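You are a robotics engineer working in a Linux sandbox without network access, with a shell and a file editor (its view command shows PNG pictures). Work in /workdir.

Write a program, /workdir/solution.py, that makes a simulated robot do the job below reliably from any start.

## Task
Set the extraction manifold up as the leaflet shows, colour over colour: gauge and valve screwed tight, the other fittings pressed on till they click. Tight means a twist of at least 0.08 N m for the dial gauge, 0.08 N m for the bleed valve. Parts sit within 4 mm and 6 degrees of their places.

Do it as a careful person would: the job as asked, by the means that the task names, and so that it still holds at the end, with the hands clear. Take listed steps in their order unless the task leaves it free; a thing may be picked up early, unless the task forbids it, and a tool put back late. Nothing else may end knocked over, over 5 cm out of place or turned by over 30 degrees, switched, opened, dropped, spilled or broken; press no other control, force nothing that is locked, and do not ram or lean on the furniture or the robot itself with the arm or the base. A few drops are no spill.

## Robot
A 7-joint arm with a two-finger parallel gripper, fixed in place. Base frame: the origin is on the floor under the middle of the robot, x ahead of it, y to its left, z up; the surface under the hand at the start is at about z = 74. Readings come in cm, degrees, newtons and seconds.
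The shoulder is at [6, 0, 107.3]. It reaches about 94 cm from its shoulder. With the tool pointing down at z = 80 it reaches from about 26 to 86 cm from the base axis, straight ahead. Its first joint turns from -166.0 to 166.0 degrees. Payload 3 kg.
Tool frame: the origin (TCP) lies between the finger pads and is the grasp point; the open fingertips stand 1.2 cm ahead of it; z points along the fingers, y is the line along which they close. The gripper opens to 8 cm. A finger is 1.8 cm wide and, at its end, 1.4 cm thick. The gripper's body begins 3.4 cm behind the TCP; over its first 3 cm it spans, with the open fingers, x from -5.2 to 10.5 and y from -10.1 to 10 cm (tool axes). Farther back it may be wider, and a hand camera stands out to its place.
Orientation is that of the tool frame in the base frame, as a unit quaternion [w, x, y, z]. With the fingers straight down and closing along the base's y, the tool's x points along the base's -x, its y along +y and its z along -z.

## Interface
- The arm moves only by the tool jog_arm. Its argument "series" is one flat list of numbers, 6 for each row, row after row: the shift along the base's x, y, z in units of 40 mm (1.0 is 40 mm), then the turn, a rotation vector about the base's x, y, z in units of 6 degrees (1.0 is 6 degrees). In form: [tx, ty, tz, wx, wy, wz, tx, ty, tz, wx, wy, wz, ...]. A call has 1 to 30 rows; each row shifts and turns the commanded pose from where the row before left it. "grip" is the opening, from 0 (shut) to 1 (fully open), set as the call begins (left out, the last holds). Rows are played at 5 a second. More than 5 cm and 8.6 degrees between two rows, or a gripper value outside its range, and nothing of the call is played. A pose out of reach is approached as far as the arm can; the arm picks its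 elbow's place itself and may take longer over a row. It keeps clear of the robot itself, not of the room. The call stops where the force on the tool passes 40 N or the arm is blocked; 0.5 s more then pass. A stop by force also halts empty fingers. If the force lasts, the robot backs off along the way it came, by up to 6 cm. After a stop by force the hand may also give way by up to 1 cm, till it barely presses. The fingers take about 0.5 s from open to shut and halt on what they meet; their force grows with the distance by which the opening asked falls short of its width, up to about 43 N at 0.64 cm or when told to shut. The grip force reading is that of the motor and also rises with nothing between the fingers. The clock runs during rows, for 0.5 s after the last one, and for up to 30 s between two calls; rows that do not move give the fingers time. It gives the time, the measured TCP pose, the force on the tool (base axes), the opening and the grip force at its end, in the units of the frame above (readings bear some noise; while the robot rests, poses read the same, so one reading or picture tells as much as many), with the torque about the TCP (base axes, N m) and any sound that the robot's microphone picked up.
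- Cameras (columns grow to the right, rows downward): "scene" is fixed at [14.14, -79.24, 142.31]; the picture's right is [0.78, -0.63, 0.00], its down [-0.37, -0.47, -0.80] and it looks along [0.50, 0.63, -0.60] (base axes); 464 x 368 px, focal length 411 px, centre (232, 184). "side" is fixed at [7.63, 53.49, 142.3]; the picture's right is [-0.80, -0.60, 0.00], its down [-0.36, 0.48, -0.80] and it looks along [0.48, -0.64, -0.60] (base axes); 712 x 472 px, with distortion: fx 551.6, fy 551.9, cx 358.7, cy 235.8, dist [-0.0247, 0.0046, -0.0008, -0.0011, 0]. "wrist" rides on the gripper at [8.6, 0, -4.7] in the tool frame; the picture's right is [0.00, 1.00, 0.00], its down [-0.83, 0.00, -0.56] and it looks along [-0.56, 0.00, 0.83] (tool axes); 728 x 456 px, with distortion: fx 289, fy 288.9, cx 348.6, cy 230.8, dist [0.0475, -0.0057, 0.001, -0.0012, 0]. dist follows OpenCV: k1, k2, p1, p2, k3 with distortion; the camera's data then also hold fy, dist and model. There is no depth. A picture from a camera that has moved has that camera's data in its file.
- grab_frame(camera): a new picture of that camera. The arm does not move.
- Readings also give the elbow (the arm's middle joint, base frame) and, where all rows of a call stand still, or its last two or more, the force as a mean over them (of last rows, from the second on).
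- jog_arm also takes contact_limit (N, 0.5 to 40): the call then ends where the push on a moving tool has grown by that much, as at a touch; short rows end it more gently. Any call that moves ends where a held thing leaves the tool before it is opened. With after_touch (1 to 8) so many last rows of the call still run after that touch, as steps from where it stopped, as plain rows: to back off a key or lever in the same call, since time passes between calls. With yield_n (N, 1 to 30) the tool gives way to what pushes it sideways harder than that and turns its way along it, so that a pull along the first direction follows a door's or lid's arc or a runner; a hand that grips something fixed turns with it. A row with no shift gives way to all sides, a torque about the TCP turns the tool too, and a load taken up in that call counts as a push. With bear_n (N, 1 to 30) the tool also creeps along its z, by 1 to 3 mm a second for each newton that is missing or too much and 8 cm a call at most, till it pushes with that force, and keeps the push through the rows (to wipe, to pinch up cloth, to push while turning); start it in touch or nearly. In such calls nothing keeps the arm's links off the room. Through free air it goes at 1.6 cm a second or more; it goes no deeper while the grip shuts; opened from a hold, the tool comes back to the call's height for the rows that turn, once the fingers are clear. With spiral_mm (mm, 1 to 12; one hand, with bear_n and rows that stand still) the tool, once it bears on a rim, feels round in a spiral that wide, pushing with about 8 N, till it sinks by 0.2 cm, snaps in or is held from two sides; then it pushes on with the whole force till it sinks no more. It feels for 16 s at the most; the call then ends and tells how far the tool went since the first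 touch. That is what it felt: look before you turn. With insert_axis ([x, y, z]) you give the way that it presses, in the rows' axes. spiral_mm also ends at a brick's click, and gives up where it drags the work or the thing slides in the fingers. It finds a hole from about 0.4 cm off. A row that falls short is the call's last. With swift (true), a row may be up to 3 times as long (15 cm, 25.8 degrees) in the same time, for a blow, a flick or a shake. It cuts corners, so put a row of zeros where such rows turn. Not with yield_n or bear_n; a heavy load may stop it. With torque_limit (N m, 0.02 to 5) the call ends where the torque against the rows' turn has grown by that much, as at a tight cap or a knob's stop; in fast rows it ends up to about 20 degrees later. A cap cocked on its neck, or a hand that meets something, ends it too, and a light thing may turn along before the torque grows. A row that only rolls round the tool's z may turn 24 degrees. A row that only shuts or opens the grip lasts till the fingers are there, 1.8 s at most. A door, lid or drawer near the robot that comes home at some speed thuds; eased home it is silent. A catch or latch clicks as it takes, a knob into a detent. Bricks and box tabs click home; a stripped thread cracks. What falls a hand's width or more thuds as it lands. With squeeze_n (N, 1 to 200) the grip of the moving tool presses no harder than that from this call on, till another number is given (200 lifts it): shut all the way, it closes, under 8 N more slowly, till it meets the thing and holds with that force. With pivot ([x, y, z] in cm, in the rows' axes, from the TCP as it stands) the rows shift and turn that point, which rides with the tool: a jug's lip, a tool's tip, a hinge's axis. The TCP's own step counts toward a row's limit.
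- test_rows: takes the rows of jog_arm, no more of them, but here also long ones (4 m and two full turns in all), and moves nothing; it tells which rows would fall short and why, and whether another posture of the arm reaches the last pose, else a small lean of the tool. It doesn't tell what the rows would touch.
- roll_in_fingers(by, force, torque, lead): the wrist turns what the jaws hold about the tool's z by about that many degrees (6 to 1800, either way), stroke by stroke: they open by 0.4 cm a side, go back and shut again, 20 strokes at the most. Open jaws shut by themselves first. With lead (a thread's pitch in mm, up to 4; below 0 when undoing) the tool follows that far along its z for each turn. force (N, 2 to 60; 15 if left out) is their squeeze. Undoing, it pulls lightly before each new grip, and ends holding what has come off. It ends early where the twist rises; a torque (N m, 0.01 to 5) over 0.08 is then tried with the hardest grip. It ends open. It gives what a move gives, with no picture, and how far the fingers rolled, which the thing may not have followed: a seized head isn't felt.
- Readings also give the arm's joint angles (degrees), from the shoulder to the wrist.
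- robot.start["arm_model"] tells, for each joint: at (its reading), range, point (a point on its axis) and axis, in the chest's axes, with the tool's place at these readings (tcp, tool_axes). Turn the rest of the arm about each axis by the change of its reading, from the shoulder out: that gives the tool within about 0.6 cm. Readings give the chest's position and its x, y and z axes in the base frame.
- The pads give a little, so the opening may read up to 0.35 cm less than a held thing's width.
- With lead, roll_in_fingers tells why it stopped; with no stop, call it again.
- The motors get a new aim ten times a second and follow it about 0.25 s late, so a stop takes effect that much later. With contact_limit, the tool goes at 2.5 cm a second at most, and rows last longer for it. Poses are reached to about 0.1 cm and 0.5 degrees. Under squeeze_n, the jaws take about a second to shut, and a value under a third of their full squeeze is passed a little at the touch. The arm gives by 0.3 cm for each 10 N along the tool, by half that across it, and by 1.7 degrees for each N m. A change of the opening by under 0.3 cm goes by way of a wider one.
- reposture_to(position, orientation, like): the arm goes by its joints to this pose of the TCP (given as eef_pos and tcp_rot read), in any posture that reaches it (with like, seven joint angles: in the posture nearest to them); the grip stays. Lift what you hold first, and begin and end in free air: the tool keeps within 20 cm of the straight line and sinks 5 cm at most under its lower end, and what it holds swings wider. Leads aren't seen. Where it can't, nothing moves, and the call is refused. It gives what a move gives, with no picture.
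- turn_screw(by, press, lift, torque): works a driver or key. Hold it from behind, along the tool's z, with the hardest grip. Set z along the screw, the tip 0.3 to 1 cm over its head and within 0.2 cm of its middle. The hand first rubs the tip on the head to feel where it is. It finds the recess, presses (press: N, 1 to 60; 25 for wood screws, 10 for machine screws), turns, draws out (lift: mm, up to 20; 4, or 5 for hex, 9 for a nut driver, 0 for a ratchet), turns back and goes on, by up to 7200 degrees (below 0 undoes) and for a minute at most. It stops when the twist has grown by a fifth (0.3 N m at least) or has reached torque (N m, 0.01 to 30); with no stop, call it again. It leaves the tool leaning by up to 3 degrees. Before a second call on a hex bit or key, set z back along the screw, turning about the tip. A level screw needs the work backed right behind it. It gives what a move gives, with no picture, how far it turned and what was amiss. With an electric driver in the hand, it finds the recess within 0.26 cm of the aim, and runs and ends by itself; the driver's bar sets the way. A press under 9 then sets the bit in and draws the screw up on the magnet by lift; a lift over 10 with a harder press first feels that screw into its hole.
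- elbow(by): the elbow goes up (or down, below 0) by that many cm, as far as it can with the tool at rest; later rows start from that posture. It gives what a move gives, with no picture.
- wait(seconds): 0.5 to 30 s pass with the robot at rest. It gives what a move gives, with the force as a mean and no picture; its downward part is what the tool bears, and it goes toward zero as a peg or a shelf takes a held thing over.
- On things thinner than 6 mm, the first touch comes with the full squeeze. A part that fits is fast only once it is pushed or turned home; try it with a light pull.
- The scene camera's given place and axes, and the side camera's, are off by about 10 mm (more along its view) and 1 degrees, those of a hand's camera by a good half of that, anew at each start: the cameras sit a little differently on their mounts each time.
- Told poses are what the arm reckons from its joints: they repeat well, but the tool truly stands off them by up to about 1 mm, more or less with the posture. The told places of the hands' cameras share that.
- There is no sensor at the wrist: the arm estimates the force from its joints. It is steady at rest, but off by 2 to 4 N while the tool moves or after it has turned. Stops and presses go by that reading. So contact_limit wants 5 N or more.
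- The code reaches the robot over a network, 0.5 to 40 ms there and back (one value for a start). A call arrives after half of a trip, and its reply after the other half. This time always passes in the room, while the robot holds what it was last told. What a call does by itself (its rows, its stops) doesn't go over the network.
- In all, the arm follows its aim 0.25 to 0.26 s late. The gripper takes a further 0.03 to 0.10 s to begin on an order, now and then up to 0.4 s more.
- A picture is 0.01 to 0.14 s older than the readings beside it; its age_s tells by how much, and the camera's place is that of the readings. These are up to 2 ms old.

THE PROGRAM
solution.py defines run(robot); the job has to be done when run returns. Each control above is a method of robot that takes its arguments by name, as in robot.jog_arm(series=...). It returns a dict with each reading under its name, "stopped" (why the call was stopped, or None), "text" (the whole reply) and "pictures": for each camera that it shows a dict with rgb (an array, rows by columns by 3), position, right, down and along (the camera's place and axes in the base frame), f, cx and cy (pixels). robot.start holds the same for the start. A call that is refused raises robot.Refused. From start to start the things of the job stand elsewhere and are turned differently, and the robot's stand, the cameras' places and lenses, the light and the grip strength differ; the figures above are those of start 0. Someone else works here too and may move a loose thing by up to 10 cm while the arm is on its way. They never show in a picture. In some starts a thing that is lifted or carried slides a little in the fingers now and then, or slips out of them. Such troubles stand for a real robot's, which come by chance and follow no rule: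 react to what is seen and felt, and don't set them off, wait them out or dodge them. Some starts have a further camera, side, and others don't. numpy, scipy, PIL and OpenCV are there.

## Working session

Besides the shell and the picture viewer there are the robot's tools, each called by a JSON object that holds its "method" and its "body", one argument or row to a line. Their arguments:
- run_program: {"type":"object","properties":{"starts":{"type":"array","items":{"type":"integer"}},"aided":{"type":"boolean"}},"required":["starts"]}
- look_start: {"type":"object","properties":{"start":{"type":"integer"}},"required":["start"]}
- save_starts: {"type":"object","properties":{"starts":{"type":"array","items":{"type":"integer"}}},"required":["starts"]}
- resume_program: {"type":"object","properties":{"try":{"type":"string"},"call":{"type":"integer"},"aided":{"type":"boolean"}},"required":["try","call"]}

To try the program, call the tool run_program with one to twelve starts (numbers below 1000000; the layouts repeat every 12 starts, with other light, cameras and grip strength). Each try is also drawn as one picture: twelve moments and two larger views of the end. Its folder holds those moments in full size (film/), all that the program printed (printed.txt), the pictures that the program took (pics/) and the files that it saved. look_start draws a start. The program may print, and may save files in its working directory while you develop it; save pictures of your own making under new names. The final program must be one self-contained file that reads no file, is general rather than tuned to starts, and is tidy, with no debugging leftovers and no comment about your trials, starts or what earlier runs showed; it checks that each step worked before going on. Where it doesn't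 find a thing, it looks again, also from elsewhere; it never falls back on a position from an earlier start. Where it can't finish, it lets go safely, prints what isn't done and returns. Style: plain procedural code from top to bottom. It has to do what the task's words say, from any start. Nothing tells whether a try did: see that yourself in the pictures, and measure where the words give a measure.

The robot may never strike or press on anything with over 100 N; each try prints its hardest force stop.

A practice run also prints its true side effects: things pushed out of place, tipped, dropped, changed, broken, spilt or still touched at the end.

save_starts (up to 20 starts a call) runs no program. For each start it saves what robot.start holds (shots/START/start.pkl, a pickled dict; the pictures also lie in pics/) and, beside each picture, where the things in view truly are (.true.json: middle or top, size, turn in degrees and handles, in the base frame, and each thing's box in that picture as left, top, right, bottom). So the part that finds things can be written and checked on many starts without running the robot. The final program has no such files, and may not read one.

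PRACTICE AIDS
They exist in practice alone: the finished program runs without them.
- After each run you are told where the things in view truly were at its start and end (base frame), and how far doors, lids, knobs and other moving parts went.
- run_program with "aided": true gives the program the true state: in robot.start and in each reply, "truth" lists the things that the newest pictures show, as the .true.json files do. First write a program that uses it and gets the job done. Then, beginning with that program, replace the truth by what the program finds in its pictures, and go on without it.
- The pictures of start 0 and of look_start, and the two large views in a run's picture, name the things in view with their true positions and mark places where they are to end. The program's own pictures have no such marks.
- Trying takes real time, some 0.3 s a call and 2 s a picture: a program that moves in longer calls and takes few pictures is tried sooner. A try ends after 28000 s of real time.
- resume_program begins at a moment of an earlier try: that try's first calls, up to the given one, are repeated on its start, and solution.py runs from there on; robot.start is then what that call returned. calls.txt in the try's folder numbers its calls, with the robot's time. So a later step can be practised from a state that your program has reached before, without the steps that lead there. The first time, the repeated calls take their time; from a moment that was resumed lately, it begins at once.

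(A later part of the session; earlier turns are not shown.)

```bash
cd /workdir; cat src/a_head.py src/b_models.py
```

```text
"""Sets up the extraction manifold as its leaflet shows.

Lengths are in cm and angles in degrees. Every thing is described by a few boxes and
upright cylinders, whose outlines are fitted to the pictures of the wrist camera.
"""
from itertools import chain, product
from types import SimpleNamespace as Record

import cv2
import numpy as np
from scipy.linalg import block_diag
from scipy.ndimage import distance_transform_edt
from scipy.optimize import linear_sum_assignment
from scipy.spatial.transform import Rotation

# ---------------------------------------------------------------- what the things look like

PAINT = dict(table=(92, 97, 100), white=(185, 185, 176), red=(160, 36, 32), yellow=(160, 130, 22),
             green=(32, 110, 55), blue=(40, 82, 165), brass=(125, 90, 18), grey=(105, 110, 116),
             black=(36, 36, 37), shade=(60, 62, 58), steel=(112, 114, 118), tray=(106, 111, 116),
             label=(170, 145, 25), colour=(100, 100, 70), vague=(0, 0, 0), glass=(0, 0, 0))
PAINTS = list(PAINT)  # glass hides nothing; edges that border on something vague are not used
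RGB = np.array(list(PAINT.values()), float)
COLOURS = ("red", "yellow", "green", "blue")


def box(x, y, z0, z1, length, width, paint, fit=1):
    """An upright box. With fit=0 it hides things and is in the way, but its edges are not looked for."""
    return [0, x, y, z0, z1, length / 2, width / 2, PAINTS.index(paint), fit]


def rod(x, y, z0, z1, diameter, paint, fit=1):
    return [1, x, y, z0, z1, diameter / 2, diameter / 2, PAINTS.index(paint), fit]


def spot(x, y, z, diameter, paint, fit=1):
    return rod(x, y, z, z + 0.01, diameter, paint, fit)


def frame(z0, z1, length, width, bar, paint, fit=1):
    return ([box(0, j * (width - bar) / 2, z0, z1, length, bar, paint, fit) for j in (-1, 1)]
            + [box(i * (length - bar) / 2, 0, z0, z1, bar, width - 2 * bar, paint, fit) for i in (-1, 1)])


# A thing's x runs along its length, to the right as the leaflet shows it; y points to its back.
ROW_Y = -2.0
ROW_X = dict(zip(COLOURS, (-4.8, -1.6, 1.6, 4.8)))
CORNERS = ((-1, -1), (1, -1), (1, 1), (-1, 1))

TANK = frame(0, 11.4, 21.0, 10.5, 0.85, "glass", 0) + [box(5.5, -5.26, 1.8, 3.0, 6.95, 0.02, "label")]
TANK += [spot(8.8 * i, 3.6 * j, 0.04, 1.44, "black") for i, j in CORNERS]

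RACK = [box(0, 0, 0, 0.3, 18.7, 8.2, "white"), box(0, -0.08, 4.2, 4.65, 16.0, 7.0, "white"),
        box(0, -2, 0.4, 1.1, 13.0, 2.8, "white", 0), box(0, 1.35, 4.65, 9.75, 4.4, 0.9, "white", 0)]
RACK += [rod(7.3 * i, 2.8 * j, 0.4, 4.2, 0.8, "white", 0) for i, j in CORNERS]
RACK += [spot(x, -0.38, 4.68, 0.95, c) for c, x in ROW_X.items()]
RACK += [spot(x, ROW_Y, 4.65, 1.75, "shade") for x in ROW_X.values()]

GASKET = frame(0.6, 1.05, 21.8, 11.3, 1.3, "black") + frame(0, 0.6, 21.8, 11.3, 0.3, "black")
LYING_GASKET = GASKET[:4] + frame(0, 0.6, 21.8, 11.3, 0.3, "black", 0) + frame(0, 0.01, 21.2, 10.7, 1.2, "vague", 0)

LID = [box(0, 0, 2.65, 3.77, 21.38, 10.88, "white"), box(-1.1, 1.0, 3.8, 6.0, 3.2, 1.0, "white", 0)]
LID += [rod(8.9 * i, 3.65 * j, 0, 2.6, 0.9, "white", 0) for i, j in CORNERS]
LID += [spot(x, -4.2, 3.81, 0.95, c) for c, x in ROW_X.items()]
LID += [rod(x, ROW_Y, 3.8, 4.6, 1.41, c) for c, x in ROW_X.items()]
LID += [rod(x, ROW_Y, 3.8, 4.6, 1.41, "grey") for x in (-8.0, 8.0)]
LID += [rod(-7.2, 2.8, 3.8, 4.6, 1.85, "brass"), rod(3.4, 2.8, 3.8, 4.6, 1.65, "brass"),
        rod(8.4, 2.8, 3.8, 4.6, 1.55, "brass")]

TRAY = [box(0, 0, 0, 2.0, 21.6, 10.0, "tray"), box(0, 0, 0, 0.01, 22.1, 10.5, "vague", 0)]
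TRAY += [spot(x, -2.7, 2.0, 0.5, "black") for x in (-8.8, -4.4, 0, 4.4, 8.8)]
TRAY += [spot(x, 2.7, 2.0, width, "black") for x, width in ((-7.8, 1.0), (0, 0.8), (4.4, 0.7), (8.8, 0.5))]
STAND = [box(0, 0, 0, 3.1, 18.05, 9.05, "tray"), box(0, 0, 0, 0.01, 18.55, 9.55, "vague", 0)]
STAND += [spot(x, y, 3.1, 1.75, "black") for x in (-6.6, -2.2, 2.2, 6.6) for y in (-2.4, 2.4)]
LEAFLET = [box(0, 0.1, 0, 30.0, 42.0, 0.2, "white")]
LEAFLET_LEAN = 28

# The small parts have their origin at their lower tip.
GAUGE = [rod(0, 0, 0, 1.8, 1.0, "brass", 0), rod(0, 0, 1.77, 3.75, 4.07, "black"), spot(0, 0, 3.8, 3.7, "white")]
VALVE = [rod(0, 0, 0, 0.8, 0.7, "brass", 0), rod(0, 0, 0.8, 2.1, 1.25, "brass"), rod(0, 0, 2.1, 3.3, 2.4, "brass")]
NIPPLE = [rod(0, 0, 0, 0.7, 0.55, "brass"), rod(0, 0, 0.7, 2.1, 1.4, "steel"), rod(0, 0, 2.1, 4.3, 0.8, "steel")]
STOPPER = [rod(0, 0, 0, 0.7, 0.4, "black"), rod(0, 0, 0.7, 2.3, 1.22, "black")]


def stopcock(colour):
    plug = [box(0, -0.22, 1.98 - h, 1.98 + h, width, 1.88, colour, 0) for width, h in ((0.82, 0.22), (0.5, 0.4))]
    return [rod(0, 0, 0, 0.7, 0.4, "steel", 0), rod(0, 0, 0.7, 2.98, 1.15, "steel", 0),
            rod(0, 0, 2.98, 3.79, 1.18, colour), box(0, -1.4, 1.02, 2.95, 0.4, 0.55, colour)] + plug


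def tube(colour):
    return [rod(0, 0, 6.32, 7.92, 1.6, colour), spot(0, 0, 7.92, 1.6, "shade", 0),
            rod(0, 0, 0, 8.6, 1.6, "glass", 0), spot(0, 0, 4.4, 2.2, "vague", 0)]


def cartridge(colour):
    return [rod(0, 0, 0, 0.8, 0.4, "white"), rod(0, 0, 0.8, 4.57, 1.5, "white"), rod(0, 0, 4.57, 6.14, 1.5, colour),
            rod(0, 0, 6.14, 6.8, 1.5, "white"), rod(0, 0, 6.8, 7.0, 2.1, "white")]
```

```bash
cd /workdir; cat src/c_geom.py src/d_fit.py src/e_search.py
```

```text
# ---------------------------------------------------------------- poses and cameras

DOWN = np.diag([-1.0, 1.0, -1.0])


def turn(axis, degrees):
    return Rotation.from_euler(axis, degrees, degrees=True).as_matrix()


def pose(p=(0, 0, 0), rot=np.eye(3)):
    m = np.eye(4)
    m[:3, :3], m[:3, 3] = rot, p
    return m


def flat_pose(x, y, z, yaw=0.0):
    return pose((x, y, z), turn("z", yaw))


def raised(m, height):
    return pose((0, 0, height)) @ m


def spun(m, degrees):
    return m @ flat_pose(0, 0, 0, degrees)


def step_pose(six):
    return pose(six[:3], Rotation.from_rotvec(six[3:], degrees=True).as_matrix())


def difference(a, b):
    """Shift and turn that lead from pose a to pose b, in a's axes."""
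    m = inverse(a) @ b
    return np.r_[m[:3, 3], Rotation.from_matrix(m[:3, :3]).as_rotvec(degrees=True)]


def close(a, b, distance, angle):
    change = difference(a, b)
    return np.linalg.norm(change[:3]) < distance and np.linalg.norm(change[3:]) < angle


def inverse(m):
    return pose(-m[:3, :3].T @ m[:3, 3], m[:3, :3].T)


def apply(m, points):
    return np.asarray(points, float) @ m[:3, :3].T + m[:3, 3]


def yaw_of(m):
    return np.degrees(np.arctan2(m[1, 0], m[0, 0]))


def tilt_of(m):
    return np.degrees(np.arccos(np.clip(m[2, 2], -1, 1)))


def wrap(degrees):
    return (degrees + 180) % 360 - 180


def project(view, points):
    """Pixels of points that are given in the camera's axes."""
    depth = np.maximum(points[..., 2], 0.5)
    x, y = np.clip(points[..., 0] / depth, -1.8, 1.8), np.clip(points[..., 1] / depth, -1.8, 1.8)
    k1, k2, p1, p2, k3 = view.dist
    r2 = x * x + y * y
    scale = 1 + r2 * (k1 + r2 * (k2 + r2 * k3))
    u = x * scale + 2 * p1 * x * y + p2 * (r2 + 2 * x * x)
    v = y * scale + 2 * p2 * x * y + p1 * (r2 + 2 * y * y)
    return np.stack([u * view.focal[0] + view.centre[0], v * view.focal[1] + view.centre[1]], -1)


def sample(image, pixels):
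    pixels = pixels.astype(np.float32)
    return cv2.remap(image, pixels[..., 0], pixels[..., 1], cv2.INTER_LINEAR, borderMode=cv2.BORDER_CONSTANT)


# The wrist camera as its place in the tool's frame is told; rig holds what the calibration adds.
TOLD_MOUNT = pose((8.58, 0.02, -4.68), turn("y", -34.25) @ turn("z", 90))
rig = Record(correction=np.eye(4), gain=None)


def make_view(picture, opening):
    """A picture with its camera's data, toned so that the bench always has the same grey."""
    axes = Rotation.from_matrix(np.c_[picture["right"], picture["down"], picture["along"]]).as_matrix()
    image = cv2.GaussianBlur(picture["rgb"].astype(np.float32), (0, 0), 0.7)
    if rig.gain is None:
        rig.gain = (RGB[0] / np.median(image[:len(image) * 2 // 3], (0, 1))).astype(np.float32)
    return Record(image=image * rig.gain, told=pose(picture["position"], axes), offset=np.eye(4), opening=opening,
                  focal=(picture["f"], picture.get("fy", picture["f"])), centre=(picture["cx"], picture["cy"]),
                  dist=np.array(picture.get("dist", np.zeros(5)), float))


def camera_of(view):
    return view.told @ rig.correction @ view.offset


def tool_of(view):
    return view.told @ inverse(TOLD_MOUNT)


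def pixels_of(view, points):
    return project(view, apply(inverse(camera_of(view)), points))


def rays_of(view, pixels):
    lens = np.array([[view.focal[0], 0, view.centre[0]], [0, view.focal[1], view.centre[1]], [0, 0, 1]])
    flat = cv2.undistortPoints(np.reshape(pixels, (-1, 1, 2)).astype(float), lens, view.dist)[:, 0]
    rays = np.c_[flat, np.ones(len(flat))] @ camera_of(view)[:3, :3].T
    return rays / np.linalg.norm(rays, axis=1, keepdims=True)


# ---------------------------------------------------------------- fitting outlines to pictures

def make_thing(name, solids, where=None, slack=None):
    """slack: how far the pose may differ from where it is expected (three shifts, three turns).
    base: the thing that it rests on or in, if it is not loose. near: the spot above which it left the fingers.
    astray: whether a small part is neither in its slot nor fast in its place."""
    return Record(name=name, solids=np.array(solids, float), pose=where, slack=slack, base=None, near=None,
                  astray=False, lean=np.eye(4))


def slack_about(m, slack):
    """Slack that is given in another frame, as rows of motions of a thing whose pose in that frame is m."""
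    motions = np.diag(np.array(slack, float))
    shifts = motions[:, :3] + np.cross(np.radians(motions[:, 3:]), m[:3, 3])
    return np.c_[shifts @ m[:3, :3], motions[:, 3:] @ m[:3, :3]]


def corners_of(thing):
    """The eight corners of the box round each solid, in the base frame."""
    return apply(thing.pose, [[(x + i * hx, y + j * hy, z) for i, j in CORNERS for z in (z0, z1)]
                              for _, x, y, z0, z1, hx, hy, _, _ in thing.solids])


def fingers_in(view):
    half = view.opening / 2
    solids = []
    for side in (-1, 1):
        solids += [box(0, side * (half + 0.7), -1.2, 1.35, 2.1, 1.6, "vague", 0),
                   box(0, side * (half + 1.3), -2.4, -0.4, 2.3, 2.3, "vague", 0),
                   box(0, side * (half + 1.7), -4.5, -2.4, 2.5, 2.6, "vague", 0)]
    return make_thing("fingers", solids, tool_of(view))


def cast(things, eye, rays):
    """For each ray the distance, the paint and the upward facing of the first solid that it meets."""
    best = np.full(len(rays), np.inf)
    paint, top = np.zeros(len(rays), int), np.ones(len(rays), bool)
    for thing in things:
        s = thing.solids[thing.solids[:, 7] != PAINTS.index("glass")]
        o = apply(inverse(thing.pose), eye)
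        d = rays @ thing.pose[:3, :3] + 1e-12
        dx, dy, dz = d[:, :1], d[:, 1:2], d[:, 2:]
        ox, oy = o[0] - s[:, 1], o[1] - s[:, 2]
        z0, z1 = (s[:, 3] - o[2]) / dz, (s[:, 4] - o[2]) / dz
        x0, x1, y0, y1 = (-s[:, 5] - ox) / dx, (s[:, 5] - ox) / dx, (-s[:, 6] - oy) / dy, (s[:, 6] - oy) / dy
        a, b = dx * dx + dy * dy, dx * ox + dy * oy
        square = b * b - a * (ox * ox + oy * oy - s[:, 5] ** 2)
        root = np.sqrt(np.maximum(square, 0))
        is_rod = s[:, 0] == 1
        enter = np.where(is_rod, (-b - root) / a, np.maximum(np.minimum(x0, x1), np.minimum(y0, y1)))
        leave = np.where(is_rod, (-b + root) / a, np.minimum(np.maximum(x0, x1), np.maximum(y0, y1)))
        near = np.maximum(enter, np.minimum(z0, z1))
        near[(near >= np.minimum(leave, np.maximum(z0, z1))) | (near < 0)] = np.inf
        first = near.argmin(1)
        rows = np.arange(len(rays))
        closer = near[rows, first] < best
        best[closer] = near[rows, first][closer]
        paint[closer] = s[first, 7][closer]
        top[closer] = (near[rows, first] > enter[rows, first])[closer]
    return best, paint, top


def outline(solids, eye, spacing):
    """Points and directions along the edges of the solids, with each point's solid."""
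    points, directions, owners = [], [], []

    def line(a, b, owner):
        n = int(np.clip(np.linalg.norm(b - a) / spacing, 0, 30))
        points.append(a + np.outer((np.arange(n) + 0.5) / max(n, 1), b - a))
        directions.append(np.tile((b - a) / np.linalg.norm(b - a), (n, 1)))
        owners.append(np.full(n, owner))

    for i, (is_rod, x, y, z0, z1, hx, hy, _, fit) in enumerate(solids):
        if not fit:
            continue
        levels = (z0, z1) if z1 - z0 > 0.05 else (z1,)
        if is_rod:
            n = int(np.clip(2 * np.pi * hx / spacing, 12, 48))
            c, s = np.cos(np.arange(n) * 2 * np.pi / n), np.sin(np.arange(n) * 2 * np.pi / n)
            for z in levels:
                points.append(np.c_[x + hx * c, y + hx * s, np.full(n, z)])
                directions.append(np.c_[-s, c, np.zeros(n)])
                owners.append(np.full(n, i))
            away = np.hypot(eye[0] - x, eye[1] - y)
            angles = np.arctan2(eye[1] - y, eye[0] - x) + np.array([-1, 1]) * np.arccos(min(1, hx / (away + 1e-9)))
            uprights = np.c_[x + hx * np.cos(angles), y + hx * np.sin(angles)]
        else:
            uprights = np.array(CORNERS) * (hx, hy) + (x, y)
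            for z in levels:
                for k in range(4):
                    line(np.r_[uprights[k - 1], z], np.r_[uprights[k], z], i)
        for corner in uprights:
            line(np.r_[corner, z0], np.r_[corner, z1], i)
    return np.vstack(points), np.vstack(directions), np.concatenate(owners)


def visible_edges(view, thing, scene):
    """The points of the thing's outline that the view shows, and the change of colour across each
    (zero for steel against grey, which may be the lighter or the darker)."""
    camera = camera_of(view)
    to_camera = inverse(camera) @ thing.pose
    eye = inverse(to_camera)[:3, 3]
    points, directions, owners = outline(thing.solids, eye, 4 * np.linalg.norm(eye) / view.focal[0])
    seen = apply(to_camera, points)
    pixels = project(view, seen)
    size = np.array(view.image.shape[1::-1])
    keep = (seen[:, 2] > 3) & (pixels > 6).all(1) & (pixels < size - 7).all(1)
    points, directions, owners, seen = points[keep], directions[keep], owners[keep], seen[keep]
    distance = np.linalg.norm(seen, axis=1)
    rays = seen / distance[:, None]
    along = directions @ to_camera[:3, :3].T
    across = np.cross(rays, along)
    across /= np.linalg.norm(across, axis=1, keepdims=True) + 1e-9
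    probes = np.vstack([rays + across * k / view.focal[0] for k in (-2.2, -0.3, 0.3, 2.2)])
    others = [other for other in scene if other is not thing and other.pose is not None]
    depth, paint, top = (a.reshape(4, -1) for a in cast(
        [thing, fingers_in(view)] + others, camera[:3, 3], probes @ camera[:3, :3].T))
    colour = RGB[paint] * np.where(top, 1.0, 0.8)[..., None]
    change = colour[2] - colour[1]
    shiny = (paint[1:3] == PAINTS.index("steel")).any(0) & (np.linalg.norm(change, axis=1) < 60)
    keep = (abs(np.minimum(depth[1], depth[2]) - distance) < 0.4) & (shiny | (np.linalg.norm(change, axis=1) > 12))
    change[shiny] = 0
    keep &= (paint[0] == paint[1]) & (paint[2] == paint[3]) & (paint != PAINTS.index("vague")).all(0)
    keep &= (paint[1] != paint[2]) | (paint[1] == PAINTS.index("tray"))
    pixels = project(view, seen)
    tangent = project(view, seen + 0.01 * along) - pixels
    normal = np.c_[-tangent[:, 1], tangent[:, 0]] / (np.linalg.norm(tangent, axis=1, keepdims=True) + 1e-12)
    normal *= np.sign(((project(view, seen + 0.01 * across) - pixels) * normal).sum(1, keepdims=True))
    return Record(view=view, thing=thing, points=points[keep], normal=normal[keep], change=change[keep],
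                  owners=owners[keep], found=pixels[keep])


def search_edges(edges, reach):
    """Looks across each edge point, up to reach pixels either way, for its change of colour."""
    view, normal = edges.view, edges.normal
    pixels = edges.found
    steps = np.arange(-reach - 1.5, reach + 1.6, 0.5)
    line = pixels[:, None] + steps[None, :, None] * normal[:, None]
    tangent = np.c_[normal[:, 1], -normal[:, 0]][:, None]
    profile = sum(sample(view.image, line + k * tangent) for k in (-1, 0, 1)) / 3
    slope = profile[:, 4:] - profile[:, :-4]
    contrast = np.linalg.norm(edges.change, axis=1)
    steepness = np.linalg.norm(slope, axis=2) + 1e-6
    match = np.maximum((slope * edges.change[:, None]).sum(2) / (contrast[:, None] + 1e-6), 0) ** 2 / steepness
    match, contrast = np.where(contrast[:, None] > 0, match, steepness), np.where(contrast > 0, contrast, 20)
    offsets = steps[2:-2]
    peak = (match[:, 1:-1] >= match[:, :-2]) & (match[:, 1:-1] > match[:, 2:])
    merit = np.minimum(match[:, 1:-1], contrast[:, None]) * peak * np.exp(-0.5 * (offsets[1:-1] / reach) ** 2)
    k, rows = merit.argmax(1) + 1, np.arange(len(pixels))
    before, at, after = match[rows, k - 1], match[rows, k], match[rows, k + 1]
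    shift = offsets[k] + 0.25 * np.clip((before - after) / (before - 2 * at + after - 1e-9), -1, 1)
    edges.found = pixels + shift[:, None] * normal
    edges.trust = (merit.max(1) > 0) * (at > 3 + 0.1 * contrast) * np.clip(at / 25, 0.2, 1)


def edge_errors(edges):
    """Pixels by which each edge point is off, and their change with the thing's and the camera's pose."""
    view = edges.view
    to_camera = inverse(camera_of(view)) @ edges.thing.pose
    seen = apply(to_camera, edges.points)
    error = ((project(view, seen) - edges.found) * edges.normal).sum(1)
    push = np.c_[edges.normal, -(edges.normal * seen[:, :2]).sum(1) / seen[:, 2]] * view.focal[0] / seen[:, 2:]
    own = push @ to_camera[:3, :3]
    return (error, np.c_[own, np.radians(np.cross(edges.points, own))],
            -np.c_[push, np.radians(np.cross(seen, push))])


def fit(things, views, scene=(), reaches=(8, 5, 3, 2), calibrate=False):
    """Moves the things till their outlines lie on the pictures; with calibrate, the camera's mount too."""
    scene = list(things) + [other for other in scene if all(other is not thing for thing in things)]
    expected = [thing.pose for thing in things]
    slack = [thing.slack for thing in things]
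    if calibrate:
        slack += [(2, 2, 2, 2, 2, 2)] + [(0.03, 0.03, 0.03, 0.05, 0.05, 0.05)] * len(views)
    motions = block_diag(*[np.diag(s) if np.ndim(s) == 1 else s for s in slack])
    prior = np.linalg.inv(motions.T @ motions)
    for reach in reaches:
        groups = [(i, j, visible_edges(view, thing, scene))
                  for i, thing in enumerate(things) for j, view in enumerate(views)]
        groups = [group for group in groups if len(group[2].points) > 3]
        for _, _, edges in groups:
            search_edges(edges, reach)
        for _ in range(4):
            state = [difference(a, thing.pose) for a, thing in zip(expected, things)]
            if calibrate:
                state += [difference(np.eye(4), m) for m in [rig.correction] + [view.offset for view in views]]
            normal, pull = prior.copy(), -prior @ np.ravel(state)
            for i, j, edges in groups:
                error, by_thing, by_camera = edge_errors(edges)
                blocks = [i, len(things), len(things) + 1 + j] if calibrate else [i]
                columns = np.ravel([range(6 * b, 6 * b + 6) for b in blocks])
                slopes = np.hstack([by_thing, by_camera, by_camera][:len(blocks)])
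                weight = edges.trust / (1 + (error / (0.3 * reach)) ** 2) ** 2
                normal[np.ix_(columns, columns)] += slopes.T @ (slopes * weight[:, None])
                pull[columns] -= slopes.T @ (weight * error)
            steps = [step_pose(six) for six in np.linalg.solve(normal, pull).reshape(-1, 6)]
            for thing, step in zip(things, steps):
                thing.pose = thing.pose @ step
            if calibrate:
                rig.correction = rig.correction @ steps[len(things)]
                for view, step in zip(views, steps[len(things) + 1:]):
                    view.offset = view.offset @ step
    return [edges for _, _, edges in groups]


def support_of(edges):
    """The share of the edge points that were found in place, in the direction where it is smallest."""
    error, slopes, _ = edge_errors(edges)
    telling = slopes[:, :3] ** 2
    good = (abs(error) < 1.2) & (edges.trust > 0)
    spare = 0.05 * telling.sum() + 3 * telling.max()
    return min((telling[good].sum(0) + spare * good.mean()) / (telling.sum(0) + spare)) * min(1, good.sum() / 15)


# ---------------------------------------------------------------- searching a picture for a thing

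CELL = 0.4


def ramp(values, low, high):
    return np.clip((values - low) / (high - low), 0, 1)


def likeness(view, paint):
    """For each pixel of the view, how much it looks like the paint (0 to 1)."""
    if paint == "colour":
        return np.max([likeness(view, colour) for colour in COLOURS], 0)
    if paint == "steel":
        slopes = [cv2.Sobel(view.image.mean(2), cv2.CV_32F, *order) / 8 for order in ((1, 0), (0, 1))]
        return ramp(cv2.GaussianBlur(np.minimum(np.hypot(*slopes), 6), (0, 0), 2.5), 0.8, 3)
    tone = np.log((view.image + 10) / (RGB[0] + 10)).astype(np.float32)
    light = tone.mean(2)
    hue = tone - light[..., None]
    strength = np.linalg.norm(hue, axis=2)
    if paint == "white":
        return ramp(light, 0.1, 0.45) * ramp(strength, 0.35, 0.2)
    if paint in ("black", "shade"):
        return ramp(light, 0.1, -0.6) * ramp(strength, 0.35, 0.2)
    wanted = np.log((np.array(PAINT[paint]) + 10) / (RGB[0] + 10))
    wanted = (wanted - wanted.mean()).astype(np.float32)
    wanted /= np.linalg.norm(wanted)
    return ramp(strength, 0.1, 0.45) * ramp(hue @ wanted / (strength + 1e-6), 0.75, 0.92)


def spread(points, count):
    """So many of the points, as far from one another as may be."""
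    chosen, distance = [], np.full(len(points), np.inf)
    for _ in range(count):
        chosen.append(points[distance.argmax()])
        distance = np.minimum(distance, np.linalg.norm(points - chosen[-1], axis=1))
    return np.array(chosen)


def marks_of(things):
    """For each telling paint of the things: points that have it, and points close by that have not."""
    eye = np.array([0.0, -25.0, 45.0])
    across, up = np.meshgrid(np.arange(-0.55, 0.55, 0.004), np.arange(0.3, 1.15, 0.004))
    rays = np.stack([across, up, -np.ones_like(up)], -1).reshape(-1, 3)
    rays /= np.linalg.norm(rays, axis=1, keepdims=True)
    depth, paints, _ = cast(things, eye, rays)
    marks, telling = [], sorted(set(PAINTS[k] for k in paints) - {"table", "tray", "grey", "steel", "vague"})
    for paint in telling:
        has = paints == PAINTS.index(paint)
        within = distance_transform_edt(has.reshape(up.shape)).ravel()
        gap, nearest = distance_transform_edt(~has.reshape(up.shape), return_indices=True)
        points = eye + rays * depth.reshape(up.shape)[tuple(nearest)].reshape(-1, 1)
        groups = points[(within >= min(2, within.max())) & (within < 5)], points[abs(gap.ravel() - 3.5) < 1]
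        marks.append([paint] + [spread(group, max(16, 80 // len(telling))) for group in groups])
    return marks


def uncovered(view, things, paints=set(PAINTS) - {"glass"}):
    """1 for the pixels that no solid of the things with one of these paints covers, else 0."""
    mask = np.ones(view.image.shape[:2], np.float32)
    for thing in things:
        for solid, corners in zip(thing.solids, corners_of(thing)):
            if PAINTS[int(solid[7])] in paints:
                cv2.fillConvexPoly(mask, cv2.convexHull(np.round(pixels_of(view, corners)).astype(np.int32)), 0)
    return mask


def search(view, marks, level, area, yaws, mask, most=3):
    """The flat poses at this level that suit the marks best, each with its score (1 at the most)."""
    rim = int(max(np.hypot(*outer[:, :2].T).max() for _, _, outer in marks) / CELL) + 4
    xs, ys = (np.arange(low - rim * CELL, high + rim * CELL, CELL) for low, high in zip(*area))
    ground = np.stack(np.meshgrid(xs, ys, [0.0], indexing="ij"), -1)[:, :, 0]
    layers, pixels, terms = {}, {}, []
    for paint, inner, outer in marks:
        looks = likeness(view, paint) * mask
        for points, sign in ((inner, 1), (outer, -1)):
            for point in points:
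                z = round(2 * point[2]) / 2
                if z not in pixels:
                    pixels[z] = pixels_of(view, ground + (0, 0, level + z))
                if (paint, z) not in layers:
                    layers[paint, z] = cv2.GaussianBlur(sample(looks, pixels[z]), (0, 0), 0.6)
                terms.append((point, layers[paint, z], np.float32(sign / len(points) / len(marks))))
    nx, ny = len(xs) - 2 * rim, len(ys) - 2 * rim
    best, best_yaw = np.full((nx, ny), -1.0), np.zeros((nx, ny))
    for yaw in yaws:
        shifts = np.round(apply(flat_pose(0, 0, 0, yaw), [term[0] for term in terms]) / CELL).astype(int) + rim
        score = sum(weight * layer[i:i + nx, j:j + ny] for (i, j, _), (_, layer, weight) in zip(shifts, terms))
        best_yaw[score > best] = yaw
        best = np.maximum(best, score)
    found = []
    for _ in range(most):
        i, j = np.unravel_index(best.argmax(), best.shape)
        found.append((best[i, j], flat_pose(xs[rim + i], ys[rim + j], level, best_yaw[i, j])))
        best[max(i - 4, 0):i + 5, max(j - 4, 0):j + 5] = -1
    return found
```

```bash
cd /workdir; cat src/f_arm.py src/g_look.py
```

```text
# ---------------------------------------------------------------- moving the arm

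SHOULDER = np.array([6.0, 0.0, 107.3])
REST = [[0.0] * 6]
arm = Record(robot=None, pose=None, aim=None, opening=8.0, told="",
             held=None, hold=None, width=0.0, firm=True, source=None)
world = Record(things=[], level=74.0)


class Trouble(Exception):
    """A step did not go as it should."""


def note(reply):
    w, x, y, z = reply["tcp_rot"]
    arm.pose = pose(reply["eef_pos"], Rotation.from_quat([x, y, z, w]).as_matrix())
    arm.opening = reply["grip_width"]
    arm.told += reply.get("text", "")
    if arm.held:
        arm.held.pose = arm.pose @ arm.hold
    return reply


def rows_between(a, b, pace):
    shift = b[:3, 3] - a[:3, 3]
    twist = Rotation.from_matrix(b[:3, :3] @ a[:3, :3].T).as_rotvec(degrees=True)
    n = int(max(1, np.ceil(np.linalg.norm(shift) / pace), np.ceil(np.linalg.norm(twist) / 7)))
    return [[*shift / 4 / n, *twist / 6 / n]] * n


def move(*targets, pace=4.0, **options):
    """Moves the tool through the poses, pace cm a row. Tells whether a contact limit ended the move."""
    rows = sum((rows_between(a, b, pace) + REST for a, b in zip((arm.aim,) + targets, targets)), [])
    stopped = None
    while rows and not stopped:
        stopped = note(arm.robot.jog_arm(series=np.ravel(rows[:30]).tolist(), **options))["stopped"]
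        rows = rows[30:]
    lag = difference(targets[-1], arm.pose)
    if stopped or np.linalg.norm(lag[:3]) > 1:
        arm.aim = arm.pose
    else:
        arm.aim = targets[-1] @ step_pose(lag * (0 if "contact_limit" in options else 0.3))
    if arm.held and arm.opening < 0.5:  # the search for it begins below the hand and where it came from
        part, arm.held = arm.held, None
        part.near, (part.base, part.pose) = np.r_[part.pose[:2, 3], world.level], arm.source
        raise Trouble(f"the {part.name} slipped out of the fingers")
    if stopped and "contact_limit" not in options:
        raise Trouble(f"the arm was {stopped}")
    return bool(stopped)


def set_fingers(opening, squeeze=200):
    note(arm.robot.jog_arm(series=REST[0] * 2, grip=opening / 8, squeeze_n=squeeze))


def hand_pose(point, yaw=0, lean=0):
    """A tool pose in a thing's frame. At yaw 0 the camera is at the thing's front and the fingers close
    along its length; lean lowers the camera's side."""
    return pose(point, turn("z", 90 + yaw) @ turn("y", -lean) @ DOWN)


def heading(tool):
    """The hand's turn about the vertical; 0 with its camera toward the robot."""
    turned = np.arctan2(-tool[0, 1], tool[1, 1]) - np.arctan2(tool[1, 3], tool[0, 3])
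    return wrap(np.degrees(turned) - 45) + 45


def wrist_of(tool):
    """The point where the axes of the wrist meet."""
    inward = np.cross((-tool[1, 3], tool[0, 3], 0), tool[:3, 2])
    return tool[:3, 3] - 20.7 * tool[:3, 2] + 8.8 * inward / np.linalg.norm(inward)


def overreach(tool):
    """By how much the wrist would be too far from the shoulder."""
    return np.linalg.norm(wrist_of(tool) - SHOULDER) - 70.8


def within_reach(tool):
    """The pose, drawn toward the robot as far as need be."""
    while overreach(tool) > 0 and np.hypot(*tool[:2, 3]) > 40:
        tool = pose(np.r_[-0.5 * tool[:2, 3] / np.hypot(*tool[:2, 3]), 0]) @ tool
    return tool


def block(x, y, z, step):
    axes = [np.linspace(low, high, int(np.ceil((high - low) / step)) + 1) for low, high in (x, y, z)]
    return np.stack(np.meshgrid(*axes), -1).reshape(-1, 3)


HAND = np.vstack([block((-5.2, 3.4), (-10.1, 10.1), (-11, -3.4), 1.1), block((3.4, 10.6), (-3, 3), (-11, -3.4), 1.1),
                  block((-7, 7), (-7, 7), (-27, -11), 3.5)])


def finger_points(opening):
    half = opening / 2
    finger = np.vstack([block((-0.9, 0.9), (half, half + 1.4), (0, 1.2), 0.45),
                        block((-1, 1), (half, half + 1.7), (-1, -0.4), 0.5),
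                        block((-1.1, 1.1), (half + 0.3, half + 2.6), (-3.4, -1.6), 0.6)])
    return np.vstack([finger, finger * (1, -1, 1)])


def gap(points, things):
    """The smallest distance from the points to one of the things."""
    least = 30
    for thing in things:
        p, s = apply(inverse(thing.pose), points)[:, None], thing.solids
        size = np.max(np.hypot(abs(s[:, 1]) + s[:, 5], abs(s[:, 2]) + s[:, 6]) + s[:, 4])
        p = p[np.linalg.norm(p[:, 0], axis=1) < size + least]
        if len(p):
            dx, dy = abs(p[..., 0] - s[:, 1]), abs(p[..., 1] - s[:, 2])
            side = np.where(s[:, 0] == 1, np.hypot(dx, dy) - s[:, 5], np.maximum(dx - s[:, 5], dy - s[:, 6]))
            least = min(least, np.maximum(side, np.maximum(s[:, 3] - p[..., 2], p[..., 2] - s[:, 4])).min())
    return least


def others(*left_out):
    return [thing for thing in world.things if thing.pose is not None and all(thing is not x for x in left_out)]


def clearance(points, part):
    """The smallest distance from the points to the bench or to anything on it but the part."""
    return min(points[:, 2].min() - world.level, gap(points, others(part)))


def room_at(tool, opening, part):
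    """How much room there is to spare with the tool at this pose: below 0 it is too tight or too far."""
    if not -130 < heading(tool) < 215:
        return -20
    reach = -max(overreach(tool), overreach(raised(tool, 9)))
    if reach < -0.5:
        return 3 * reach
    return min(3 * reach, clearance(apply(tool, HAND), part) - 0.8, clearance(wrist_of(tool)[None], part) - 8,
               clearance(apply(tool, finger_points(opening)), part))


def aloft(tool):
    """The pose at the height where the hand and what it holds pass over everything on the bench."""
    points = np.vstack([HAND, finger_points(8)])
    if arm.held:
        points = np.vstack([points, *corners_of(make_thing("load", arm.held.solids, arm.hold))])
    tops = [corners_of(thing)[..., 2].max() for thing in others(arm.held) if thing.name != "leaflet"]
    top = max(tops + [world.level + 11.5])
    return raised(tool, top + 2.5 - apply(tool, points)[:, 2].min())


def approach(target, **options):
    if move(target, pace=2.5, contact_limit=15, **options):
        raise Trouble("the hand met something on its way")


def travel(target, **options):
    """Goes to the target over the top of everything."""
    height = max(aloft(arm.aim)[2, 3], aloft(target)[2, 3])
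    start, end = (within_reach(raised(m, max(0, height - m[2, 3]))) for m in (arm.aim, target))
    if np.linalg.norm(start[:2, 3] - end[:2, 3]) < 1 and np.linalg.norm(difference(arm.aim, target)[3:]) < 8:
        approach(target, **options)
        return
    swing = heading(end) - heading(start)
    halfway = pose((start[:3, 3] + end[:3, 3]) / 2, turn("z", swing / 2) @ start[:3, :3])
    move(*[start] * int(start[2, 3] > arm.aim[2, 3] + 0.1), *[halfway] * int(abs(swing) > 130), end, **options)
    if np.linalg.norm(end[:3, 3] - target[:3, 3]) > 0.05:
        approach(target)


# ---------------------------------------------------------------- finding things

ON_BENCH = (1, 1, 0.1, 0.15, 0.15, 4)
IN_SLOT = (0.3, 0.3, 0.05, 2, 2, 3)
BORNE_OUT, FAINT = 0.45, 0.2
OUTLOOKS = [pose((x, y, z), DOWN) for x, y, z in
            ((46, -24, 105), (62, -24, 105), (60, 12, 105), (40, 6, 104), (34, -34, 104), (48, -6, 112))]


def look():
    picture = arm.robot.grab_frame(camera="wrist")["pictures"]["wrist"]
    view = make_view(picture, arm.opening)
    if arm.held:
        arm.held.pose = tool_of(view) @ arm.hold
    return view


def look_from(tool, **options):
    travel(within_reach(tool), **options)
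    return look()


def look_down_from(tool, **options):
    return look_from(raised(tool, max(0, aloft(tool)[2, 3] - tool[2, 3])), **options)


def riders(thing):
    """Everything that rests on or in the thing, directly or not."""
    direct = [other for other in world.things if other.base is thing]
    return direct + [rider for other in direct for rider in riders(other)]


def base_of(thing):
    return base_of(thing.base) if thing.base else thing


def put(thing, where):
    """Gives the thing a new pose; what rests on it goes along."""
    shift = where if thing.pose is None else where @ inverse(thing.pose)
    for rider in riders(thing):
        rider.pose = where @ rider.slot if rider.pose is None else shift @ rider.pose
    thing.pose = where


def contents(thing):
    """The parts that stand in a tray or stand: they say more about its place than its own grey edges."""
    return riders(thing) if thing.name in ("tray", "stand") else []


def solids_of(thing):
    if thing.name == "gasket" and thing.base is None and thing is not arm.held:
        return np.array(LYING_GASKET)  # its lower edges are lost in its shadow
    if thing.astray:
        return bare(thing, None).solids
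    rows = [thing.solids]
    for part in contents(thing):
        rows.append(part.solids + np.r_[0, part.slot[:3, 3], part.slot[2, 3], 0, 0, 0, 0])
        if part.name.endswith("cartridge"):  # it leans in its hole
            rows[-1][:, 8] = 0
    return np.vstack(rows)


def colour_share(part, view, where):
    """How much the picture shows the part's colour, if the part were at this pose."""
    _, x, y, z0, z1, radius, _, paint, _ = next(s for s in part.solids if PAINTS[int(s[7])] in COLOURS)
    points = block((x - radius / 2, x + radius / 2), (y - radius / 2, y + radius / 2), (z0, z1), 0.3)
    return sample(likeness(view, PAINTS[int(paint)]), pixels_of(view, apply(where, points))[None]).mean()


def sort_by_colour(thing, view, where):
    """Reads from the picture which colour stands in which slot of a tray or stand at this pose."""
    for kind in ("stopcock", "tube", "cartridge"):
        parts = [part for part in contents(thing) if part.name.endswith(kind)]
        slots = [part.slot for part in parts]
        shares = [colour_share(part, view, where @ slot) for part in parts for slot in slots]
        shares = np.reshape(shares, (len(parts), len(parts))) + 0.1 * np.eye(len(parts))
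        for i, j in zip(*linear_sum_assignment(-shares)):
            if i != j:
                parts[i].slot, parts[i].pose = slots[j], None if thing.pose is None else thing.pose @ slots[j]


def fitted(thing, view, where, slack=None, reaches=(10, 6, 4, 3, 2)):
    """The thing's pose near where, as the picture shows it, and how well the picture bears that out."""
    trial = make_thing(thing.name, solids_of(thing), where, thing.slack if slack is None else slack)
    groups = fit([trial], [view], others(thing, *contents(thing)), reaches)
    return trial.pose, support_of(groups[0]) if groups else 0


def seen(thing, view, slack=None, least=BORNE_OUT):
    """Tells whether the picture shows the thing about where it is expected, and refines its pose."""
    where, support = fitted(thing, view, thing.pose, slack)
    if support > BORNE_OUT:
        put(thing, where)
    return support > least


def candidates(thing, view):
    """The places in the picture where the thing may stand, facing the robot more or less."""
    camera = camera_of(view)
    ahead = camera[:2, 3] + 22 * camera[:2, 2] / max(np.linalg.norm(camera[:2, 2]), 0.3)
    area = np.maximum(ahead - 36, (24, -60)), np.minimum(ahead + 36, (100, 45))
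    level = world.level if thing.base is None else thing.pose[2, 3]
    mask = uncovered(view, [fingers_in(view)] + others(base_of(thing), *riders(base_of(thing))))
    solids = solids_of(thing).copy()
    if contents(thing):
        solids[np.isin(solids[:, 7], [PAINTS.index(c) for c in COLOURS]), 7] = PAINTS.index("colour")
    marks = marks_of([make_thing(thing.name, solids, thing.lean)])
    found = search(view, marks, level, area, range(-165, -14, 3), mask)
    found = [where @ thing.lean for score, where in found if score > 0.2]
    return [where for where in found if sample(mask, pixels_of(view, apply(where, solids[:, 1:4]))[None]).mean() > 0.75]


def spotted(thing, view):
    """Searches the whole picture for the thing. What it rests on is taken to have moved with it."""
    fits, places = [], candidates(thing, view)
    if contents(thing):  # the rows look much the same when shifted by one slot
        places += [where @ pose((shift, 0, 0)) for where in places[:1] for shift in (-4.4, 4.4)]
    for where in places:
        sort_by_colour(thing, view, where)
        fits.append(fitted(thing, view, where))
    where, support = max(fits, key=lambda result: result[1], default=(None, 0))
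    if support > BORNE_OUT + 0.1:
        base = base_of(thing)
        sort_by_colour(thing, view, where)
        put(base, where if base is thing else where @ inverse(thing.pose) @ base.pose)
    return support > BORNE_OUT + 0.1


def views_round(point):
    """Pictures of the bench from one place after another, beginning near the point."""
    for outlook in sorted(OUTLOOKS, key=lambda m: np.linalg.norm(m[:2, 3] + (12, 0) - point[:2])):
        yield look_down_from(outlook)


def search_bench(thing):
    for view in views_round(OUTLOOKS[0][:2, 3] + (12, 0) if thing.pose is None else thing.pose[:3, 3]):
        if spotted(thing, view):
            return view
    raise Trouble(f"the {thing.name} is nowhere to be seen")


def stays(thing, view):
    """Finds a big thing anew, from elsewhere if need be. Tells whether it is still where it was."""
    before = thing.pose
    if not (seen(thing, view) or spotted(thing, view)):
        search_bench(thing)
    return close(before, thing.pose, 0.8, 4)


def aimed_at(point, yaw, lean, distance):
    """The tool pose, in a thing's frame, from which the camera looks at this point."""
    camera = hand_pose((0, 0, 0), yaw, lean) @ TOLD_MOUNT
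    return hand_pose(np.subtract(point, camera[:3, 3] + distance * camera[:3, 2]), yaw, lean)


def calibrated(lid):
    """Finds where the camera really sits on the hand, from pictures of the lid taken from several sides."""
    rig.correction, lid.slack = np.eye(4), (2, 2, 2, 2, 2, 4)
    views = [search_bench(lid)]
    start = lid.pose = flat_pose(*lid.pose[:2, 3], world.level, yaw_of(lid.pose))
    lid.slack = (2, 2, 0.5, 0.3, 0.3, 4)
    fit([lid], views, reaches=(16, 10, 6, 3), calibrate=True)
    for yaw, lean, distance in ((0, 0, 26), (-55, 12, 23), (0, 22, 25), (55, -5, 21), (100, -20, 21), (90, 15, 23)):
        view = look_from(start @ aimed_at((0, -1, 3.8), yaw, lean, distance))
        where, support = fitted(lid, view, lid.pose, (1, 1, 1, 1, 1, 2), (16, 10, 6, 3, 2))
        if support < BORNE_OUT:
            return False
        view.offset = inverse(camera_of(view)) @ lid.pose @ inverse(where) @ camera_of(view)
        views.append(view)
        fit([lid], views, reaches=(3, 2), calibrate=True)
    if any(np.linalg.norm(view.offset[:3, 3]) > 0.15 for view in views):
        return False
    lid.slack, world.level = ON_BENCH, lid.pose[2, 3]
    return True


def survey(lid):
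    """Calibrates the camera and finds everything that stands on the bench."""
    if not any(calibrated(lid) for _ in range(3)):
        raise Trouble("the camera could not be calibrated")
    for outlook in OUTLOOKS[1:4] + OUTLOOKS:
        missing = [thing for thing in world.things if thing.pose is None and thing.base is None]
        if not missing:
            return
        view = look_from(outlook)
        for thing in missing:
            spotted(thing, view)
    missing = [thing.name for thing in world.things if thing.pose is None and thing.base is None]
    if missing:
        raise Trouble(f"not found: {', '.join(missing)}")
```

```bash
cd /workdir; cat src/g_stray.py
```

```text
# ---------------------------------------------------------------- finding a part that has fallen

ASTRAY = (0.15, 0.15, 0.15, 3, 3, 3)
ALIKE = dict(brass={"yellow", "label"}, yellow={"brass", "label"}, black={"shade"})


def bare(part, where, slack=ASTRAY):
    """The part with all its edges in use, as it shows when nothing holds it. Glass glints like steel."""
    solids = part.solids[~np.isin(part.solids[:, 7], [PAINTS.index("shade"), PAINTS.index("vague")])]
    glass = solids[:, 7] == PAINTS.index("glass")
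    solids[glass, 5:7] -= 0.02
    solids[glass, 7], solids[:, 8] = PAINTS.index("steel"), 1
    return make_thing(part.name, solids, where, slack)


def skin_of(part):
    """Points all over the part, in its own frame."""
    points = []
    for is_rod, x, y, z0, z1, hx, hy, _, _ in bare(part, None).solids:
        angles = np.radians(range(0, 360, 30))
        ring = np.c_[np.cos(angles), np.sin(angles)] if is_rod else np.array(CORNERS)
        points += [(x + i * hx, y + j * hy, z) for i, j in ring for z in np.linspace(z0, z1, int((z1 - z0) / 0.4) + 2)]
    return np.array(points)


def marked_middle(part):
    """The middle and the size of what bears the part's mark."""
    s = part.solids[part.solids[:, 7] == PAINTS.index(part.marks[0])]
    areas = (s[:, 5] + s[:, 6]) * (s[:, 4] - s[:, 3])
    return np.average(np.c_[s[:, 1:3], s[:, 3:5].mean(1)], 0, areas), areas.sum()


def behind(part, view, rays):
    """How far the rays go till they meet the fingers, the bench or anything but the part, and what paint that has."""
    eye = camera_of(view)[:3, 3]
    depth, paints, _ = cast([fingers_in(view)] + others(part), eye, rays)
    return np.minimum(depth, (world.level - eye[2]) / np.minimum(rays[:, 2], -1e-3)), paints


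def mark_likeness(view, paint):
    """Black, white and steel also stand out from what lies round them, which a soft shadow or sheen does not."""
    grey = np.clip(view.image.mean(2) + 10, 1, 255)
    ratio = grey / cv2.medianBlur(grey.astype(np.uint8), 151)
    if paint == "steel":
        return 0.5 * likeness(view, paint) + 0.5 * (ramp(ratio, 1.05, 1.25) + ramp(ratio, 0.75, 0.6))
    return likeness(view, paint) * dict(black=ramp(ratio, 0.78, 0.48), white=ramp(ratio, 1.1, 1.4)).get(paint, 1)


def stray_marks(part, view, last):
    """Points where the picture shows the paints that mark the part, and nothing else that is known has them.
    The part's outline near its last pose counts as a mark too."""
    leaflet = [thing for thing in others() if thing.name == "leaflet"]
    marked = np.zeros(view.image.shape[:2], np.uint8)
    for paint in part.marks:
        free = uncovered(view, others(part), ALIKE.get(paint, set()) | {paint})
        free = cv2.erode(free * uncovered(view, leaflet + [fingers_in(view)]), np.ones((3, 3)))
        marked[mark_likeness(view, paint) * free > 0.55] = 1
    points, eye, (middle, area) = [], camera_of(view)[:3, 3], marked_middle(part)
    thin, apart = (np.ones((max(2, round(size * view.focal[0] / (eye[2] - world.level))),) * 2)
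                   for size in (0.25 * np.sqrt(area), 0.9))
    marked = cv2.morphologyEx(cv2.morphologyEx(marked, cv2.MORPH_CLOSE, np.ones((3, 3))), cv2.MORPH_OPEN, thin)
    count, labels = cv2.connectedComponents(cv2.dilate(marked, apart))
    for label in range(1, count):
        pixels = np.argwhere((labels == label) & (marked > 0))[:, ::-1]
        ray = rays_of(view, pixels.mean(0))
        depth = behind(part, view, ray)[0][0] - 0.8
        point, scale = eye + ray[0] * depth, depth / view.focal[0]
        fitting = 0.12 < len(pixels) * scale ** 2 / area < 4 and np.linalg.norm(pixels.std(0)) * scale < 2.2
        if fitting and 5 < depth < 60 and 25 < point[0] < 92 and -60 < point[1] < 45:
            points.append(point)
    where, support = fitted(part, view, last, ASTRAY)
    if support > 0.35 and all(np.linalg.norm(point - apply(where, middle)) > 2.5 for point in points):
        points.append(apply(where, middle))
    return points


def patch_of(part, view, point):
    """The rays round the point, how far each goes, and how much its pixel looks like each paint of the part.
    A pixel says nothing for a paint that the thing behind it has too."""
    eye = camera_of(view)[:3, 3]
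    size = 1 + np.linalg.norm(corners_of(bare(part, np.eye(4))) - marked_middle(part)[0], axis=2).max()
    steps = np.linspace(-size, size, 90) * view.focal[0] / np.linalg.norm(point - eye)
    pixels = pixels_of(view, point) + np.stack(np.meshgrid(steps, steps), -1)
    rays, looks = rays_of(view, pixels), np.zeros((len(PAINTS), 90 * 90))
    depth, background = behind(part, view, rays)
    for paint in np.unique(bare(part, None).solids[:, 7]).astype(int):
        like = sample(mark_likeness(view, PAINTS[paint]), pixels).ravel()
        full = np.median(np.r_[like[like > 0.25], 1]) if PAINTS[paint] in COLOURS else 0.8
        looks[paint] = np.minimum(like / full - 0.5, 0.7 * (background != paint))
    return Record(eye=eye, rays=rays, depth=depth, looks=looks * (size / 45) ** 2)


def agreement(thing, patches):
    """By how much the area that the thing would cover looks like it."""
    total = 0
    for patch in patches:
        depth, paint, _ = cast([thing], patch.eye, patch.rays)
        covered = np.flatnonzero(depth < patch.depth)
        total += patch.looks[paint[covered], covered].sum()
    return total


def unrest(part, where):
    """How far the part, at this pose, would be from resting on something on both sides of its middle.
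    Only an upright part can be sunk in a hole."""
    skin = apply(where, skin_of(part))
    along = (skin - skin.mean(0))[:, :2] @ where[:2, 2]
    gaps = [clearance(skin[side * along > -0.4], part) for side in (-1, 1)]
    return max(*gaps, world.level - skin[:, 2].min(), -min(gaps) * (tilt_of(where) > 30))


def likeliest(part, views, points):
    """The pose, turned any way, that suits the pictures best with the part's mark near one of the points,
    and its support."""
    patches = [patch_of(part, view, points[0]) for view in views]

    def merit(where):
        return agreement(bare(part, where), patches)

    lever, guesses, results = part.name.endswith("stopcock"), [], []
    for tilt in 0, 20, 45, 68, 90, 115, 140, 180:
        bearings = range(-90, 270, 360 if tilt % 180 == 0 else 45 if tilt == 20 else 15)
        spins = range(0, 360, 360 if not lever else 15 if tilt % 180 == 0 else 45 if tilt == 20 else 180)
        guesses += sorted((pose(point, turn("z", bearing) @ turn("y", tilt) @ turn("z", spin))
                           @ pose(-marked_middle(part)[0]) for point, bearing, spin in product(points, bearings, spins)),
                          key=merit)[-3 if tilt == 90 else -2:]
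    for where in guesses:
        for shift in np.vstack([0.4 * np.eye(3), 0.4 * np.eye(3), 0.2 * np.eye(3)]):
            where = max((pose(k * shift) @ where for k in (0, 1, -1)), key=merit)
        trial = bare(part, where, (0.3, 0.3, 0.3, 10, 10, 10))
        support = sum(map(support_of, fit([trial], views, others(part)))) / len(views)
        rating = merit(trial.pose) * (0.5 + support) / (1 + (unrest(part, trial.pose) / 0.6) ** 2)
        results.append((rating, support, trial.pose))
    _, support, where = max(results, key=lambda result: result[0])
    return where, support


def lever_pose(part, view, spins, slides=(0,)):
    """The pose of a stopcock, turned about its axis, that suits the coloured areas of the picture best."""
    patch = patch_of(part, view, apply(part.pose, marked_middle(part)[0]))
    patch.looks[PAINTS.index("steel")] = 0

    def merit(where):
        return agreement(bare(part, where), [patch])

    where = max((part.pose @ flat_pose(0, 0, -slide, spin) for slide in slides for spin in spins), key=merit)
    sideways = camera_of(view)[:3, 0]
    for size in 1, 1, 0.5, 0.5, 0.25:
        where = max((where @ pose((0, 0, 0.15 * k)) for k in (0, size, -size)), key=merit)
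        where = max((pose(0.1 * k * sideways) @ where for k in (0, size, -size)), key=merit)
        where = max((spun(where, 8 * k) for k in (0, size, -size)), key=merit)
    return where


def viewpoints(part, point):
    """Tool poses all round from which the camera has the point in sight, each as near as there is room."""
    tools = []
    for yaw in range(-210, 120, 30):
        for distance, lean in ((16, -10), (22, -15), (29, -20), (36, -20)):
            tool = flat_pose(*point) @ aimed_at((0, 0, 0), yaw, lean, distance)
            eye = (tool @ TOLD_MOUNT)[:3, 3]
            in_sight = cast(others(part), eye, (point - eye)[None] / distance)[0][0] > distance - 0.5
            if in_sight and room_at(tool, 8, part) > 1.5:
                tools.append((distance + abs(heading(tool) - heading(arm.aim)) / 30, tool))
                break
    return [tool for _, tool in sorted(tools, key=lambda entry: entry[0])]


def identified(part, views, marks):
    """Tells whether two pictures show the part at their marks, and notes its pose."""
    rays = [rays_of(view, pixels_of(view, mark))[0] for view, mark in zip(views, marks)]
    across = [np.eye(3) - np.outer(ray, ray) for ray in rays]
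    crossing = np.linalg.solve(sum(across), sum(m @ mark for m, mark in zip(across, marks)))
    middle = np.mean(marks, 0)
    plausible = 0.3 < crossing[2] - middle[2] < 8
    where, support = likeliest(part, views, [crossing] * int(plausible) + [middle])
    part.pose = where if support > 0.3 else None
    return part.pose is not None


def inspected(part, point, last):
    """Looks closely at a mark from two sides. Tells whether it is the part."""
    views, marks = [], []
    for tool in viewpoints(part, point):
        if views and abs(wrap(heading(tool) - heading(tool_of(views[0])))) < 75:
            continue
        view = look_from(tool, grip=1)
        found = [mark for mark in stray_marks(part, view, last) if np.linalg.norm(mark - point) < 4]
        if found:
            views.append(view)
            marks.append(min(found, key=lambda mark: np.linalg.norm(mark - point)))
        if len(views) != 1:
            break
    return len(views) == 2 and identified(part, views, marks)


def find_stray(part):
    """Searches round the place where a small part was last, and then all over the bench."""
    base, last, astray, tried = part.base, part.pose, part.astray, []
    near = np.r_[last[:2, 3], world.level] if part.near is None else part.near
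    part.base, part.pose, part.astray, part.near = None, None, True, None
    aims = (flat_pose(*near) @ aimed_at((0, 0, 0), yaw, -20, 34) for yaw in (-90, 0, -180))
    try:
        for view in chain((look_down_from(tool, grip=1) for tool in aims), views_round(near)):
            for point in sorted(stray_marks(part, view, last), key=lambda mark: np.linalg.norm(mark - near))[:3]:
                if sum(np.linalg.norm(point - other) < 2.5 for other in tried) < 2:
                    tried.append(point)
                    if inspected(part, point, last):
                        return
    finally:
        if part.pose is None:
            part.base, part.pose, part.astray = base, last, astray
    raise Trouble(f"the {part.name} is nowhere to be seen")
```

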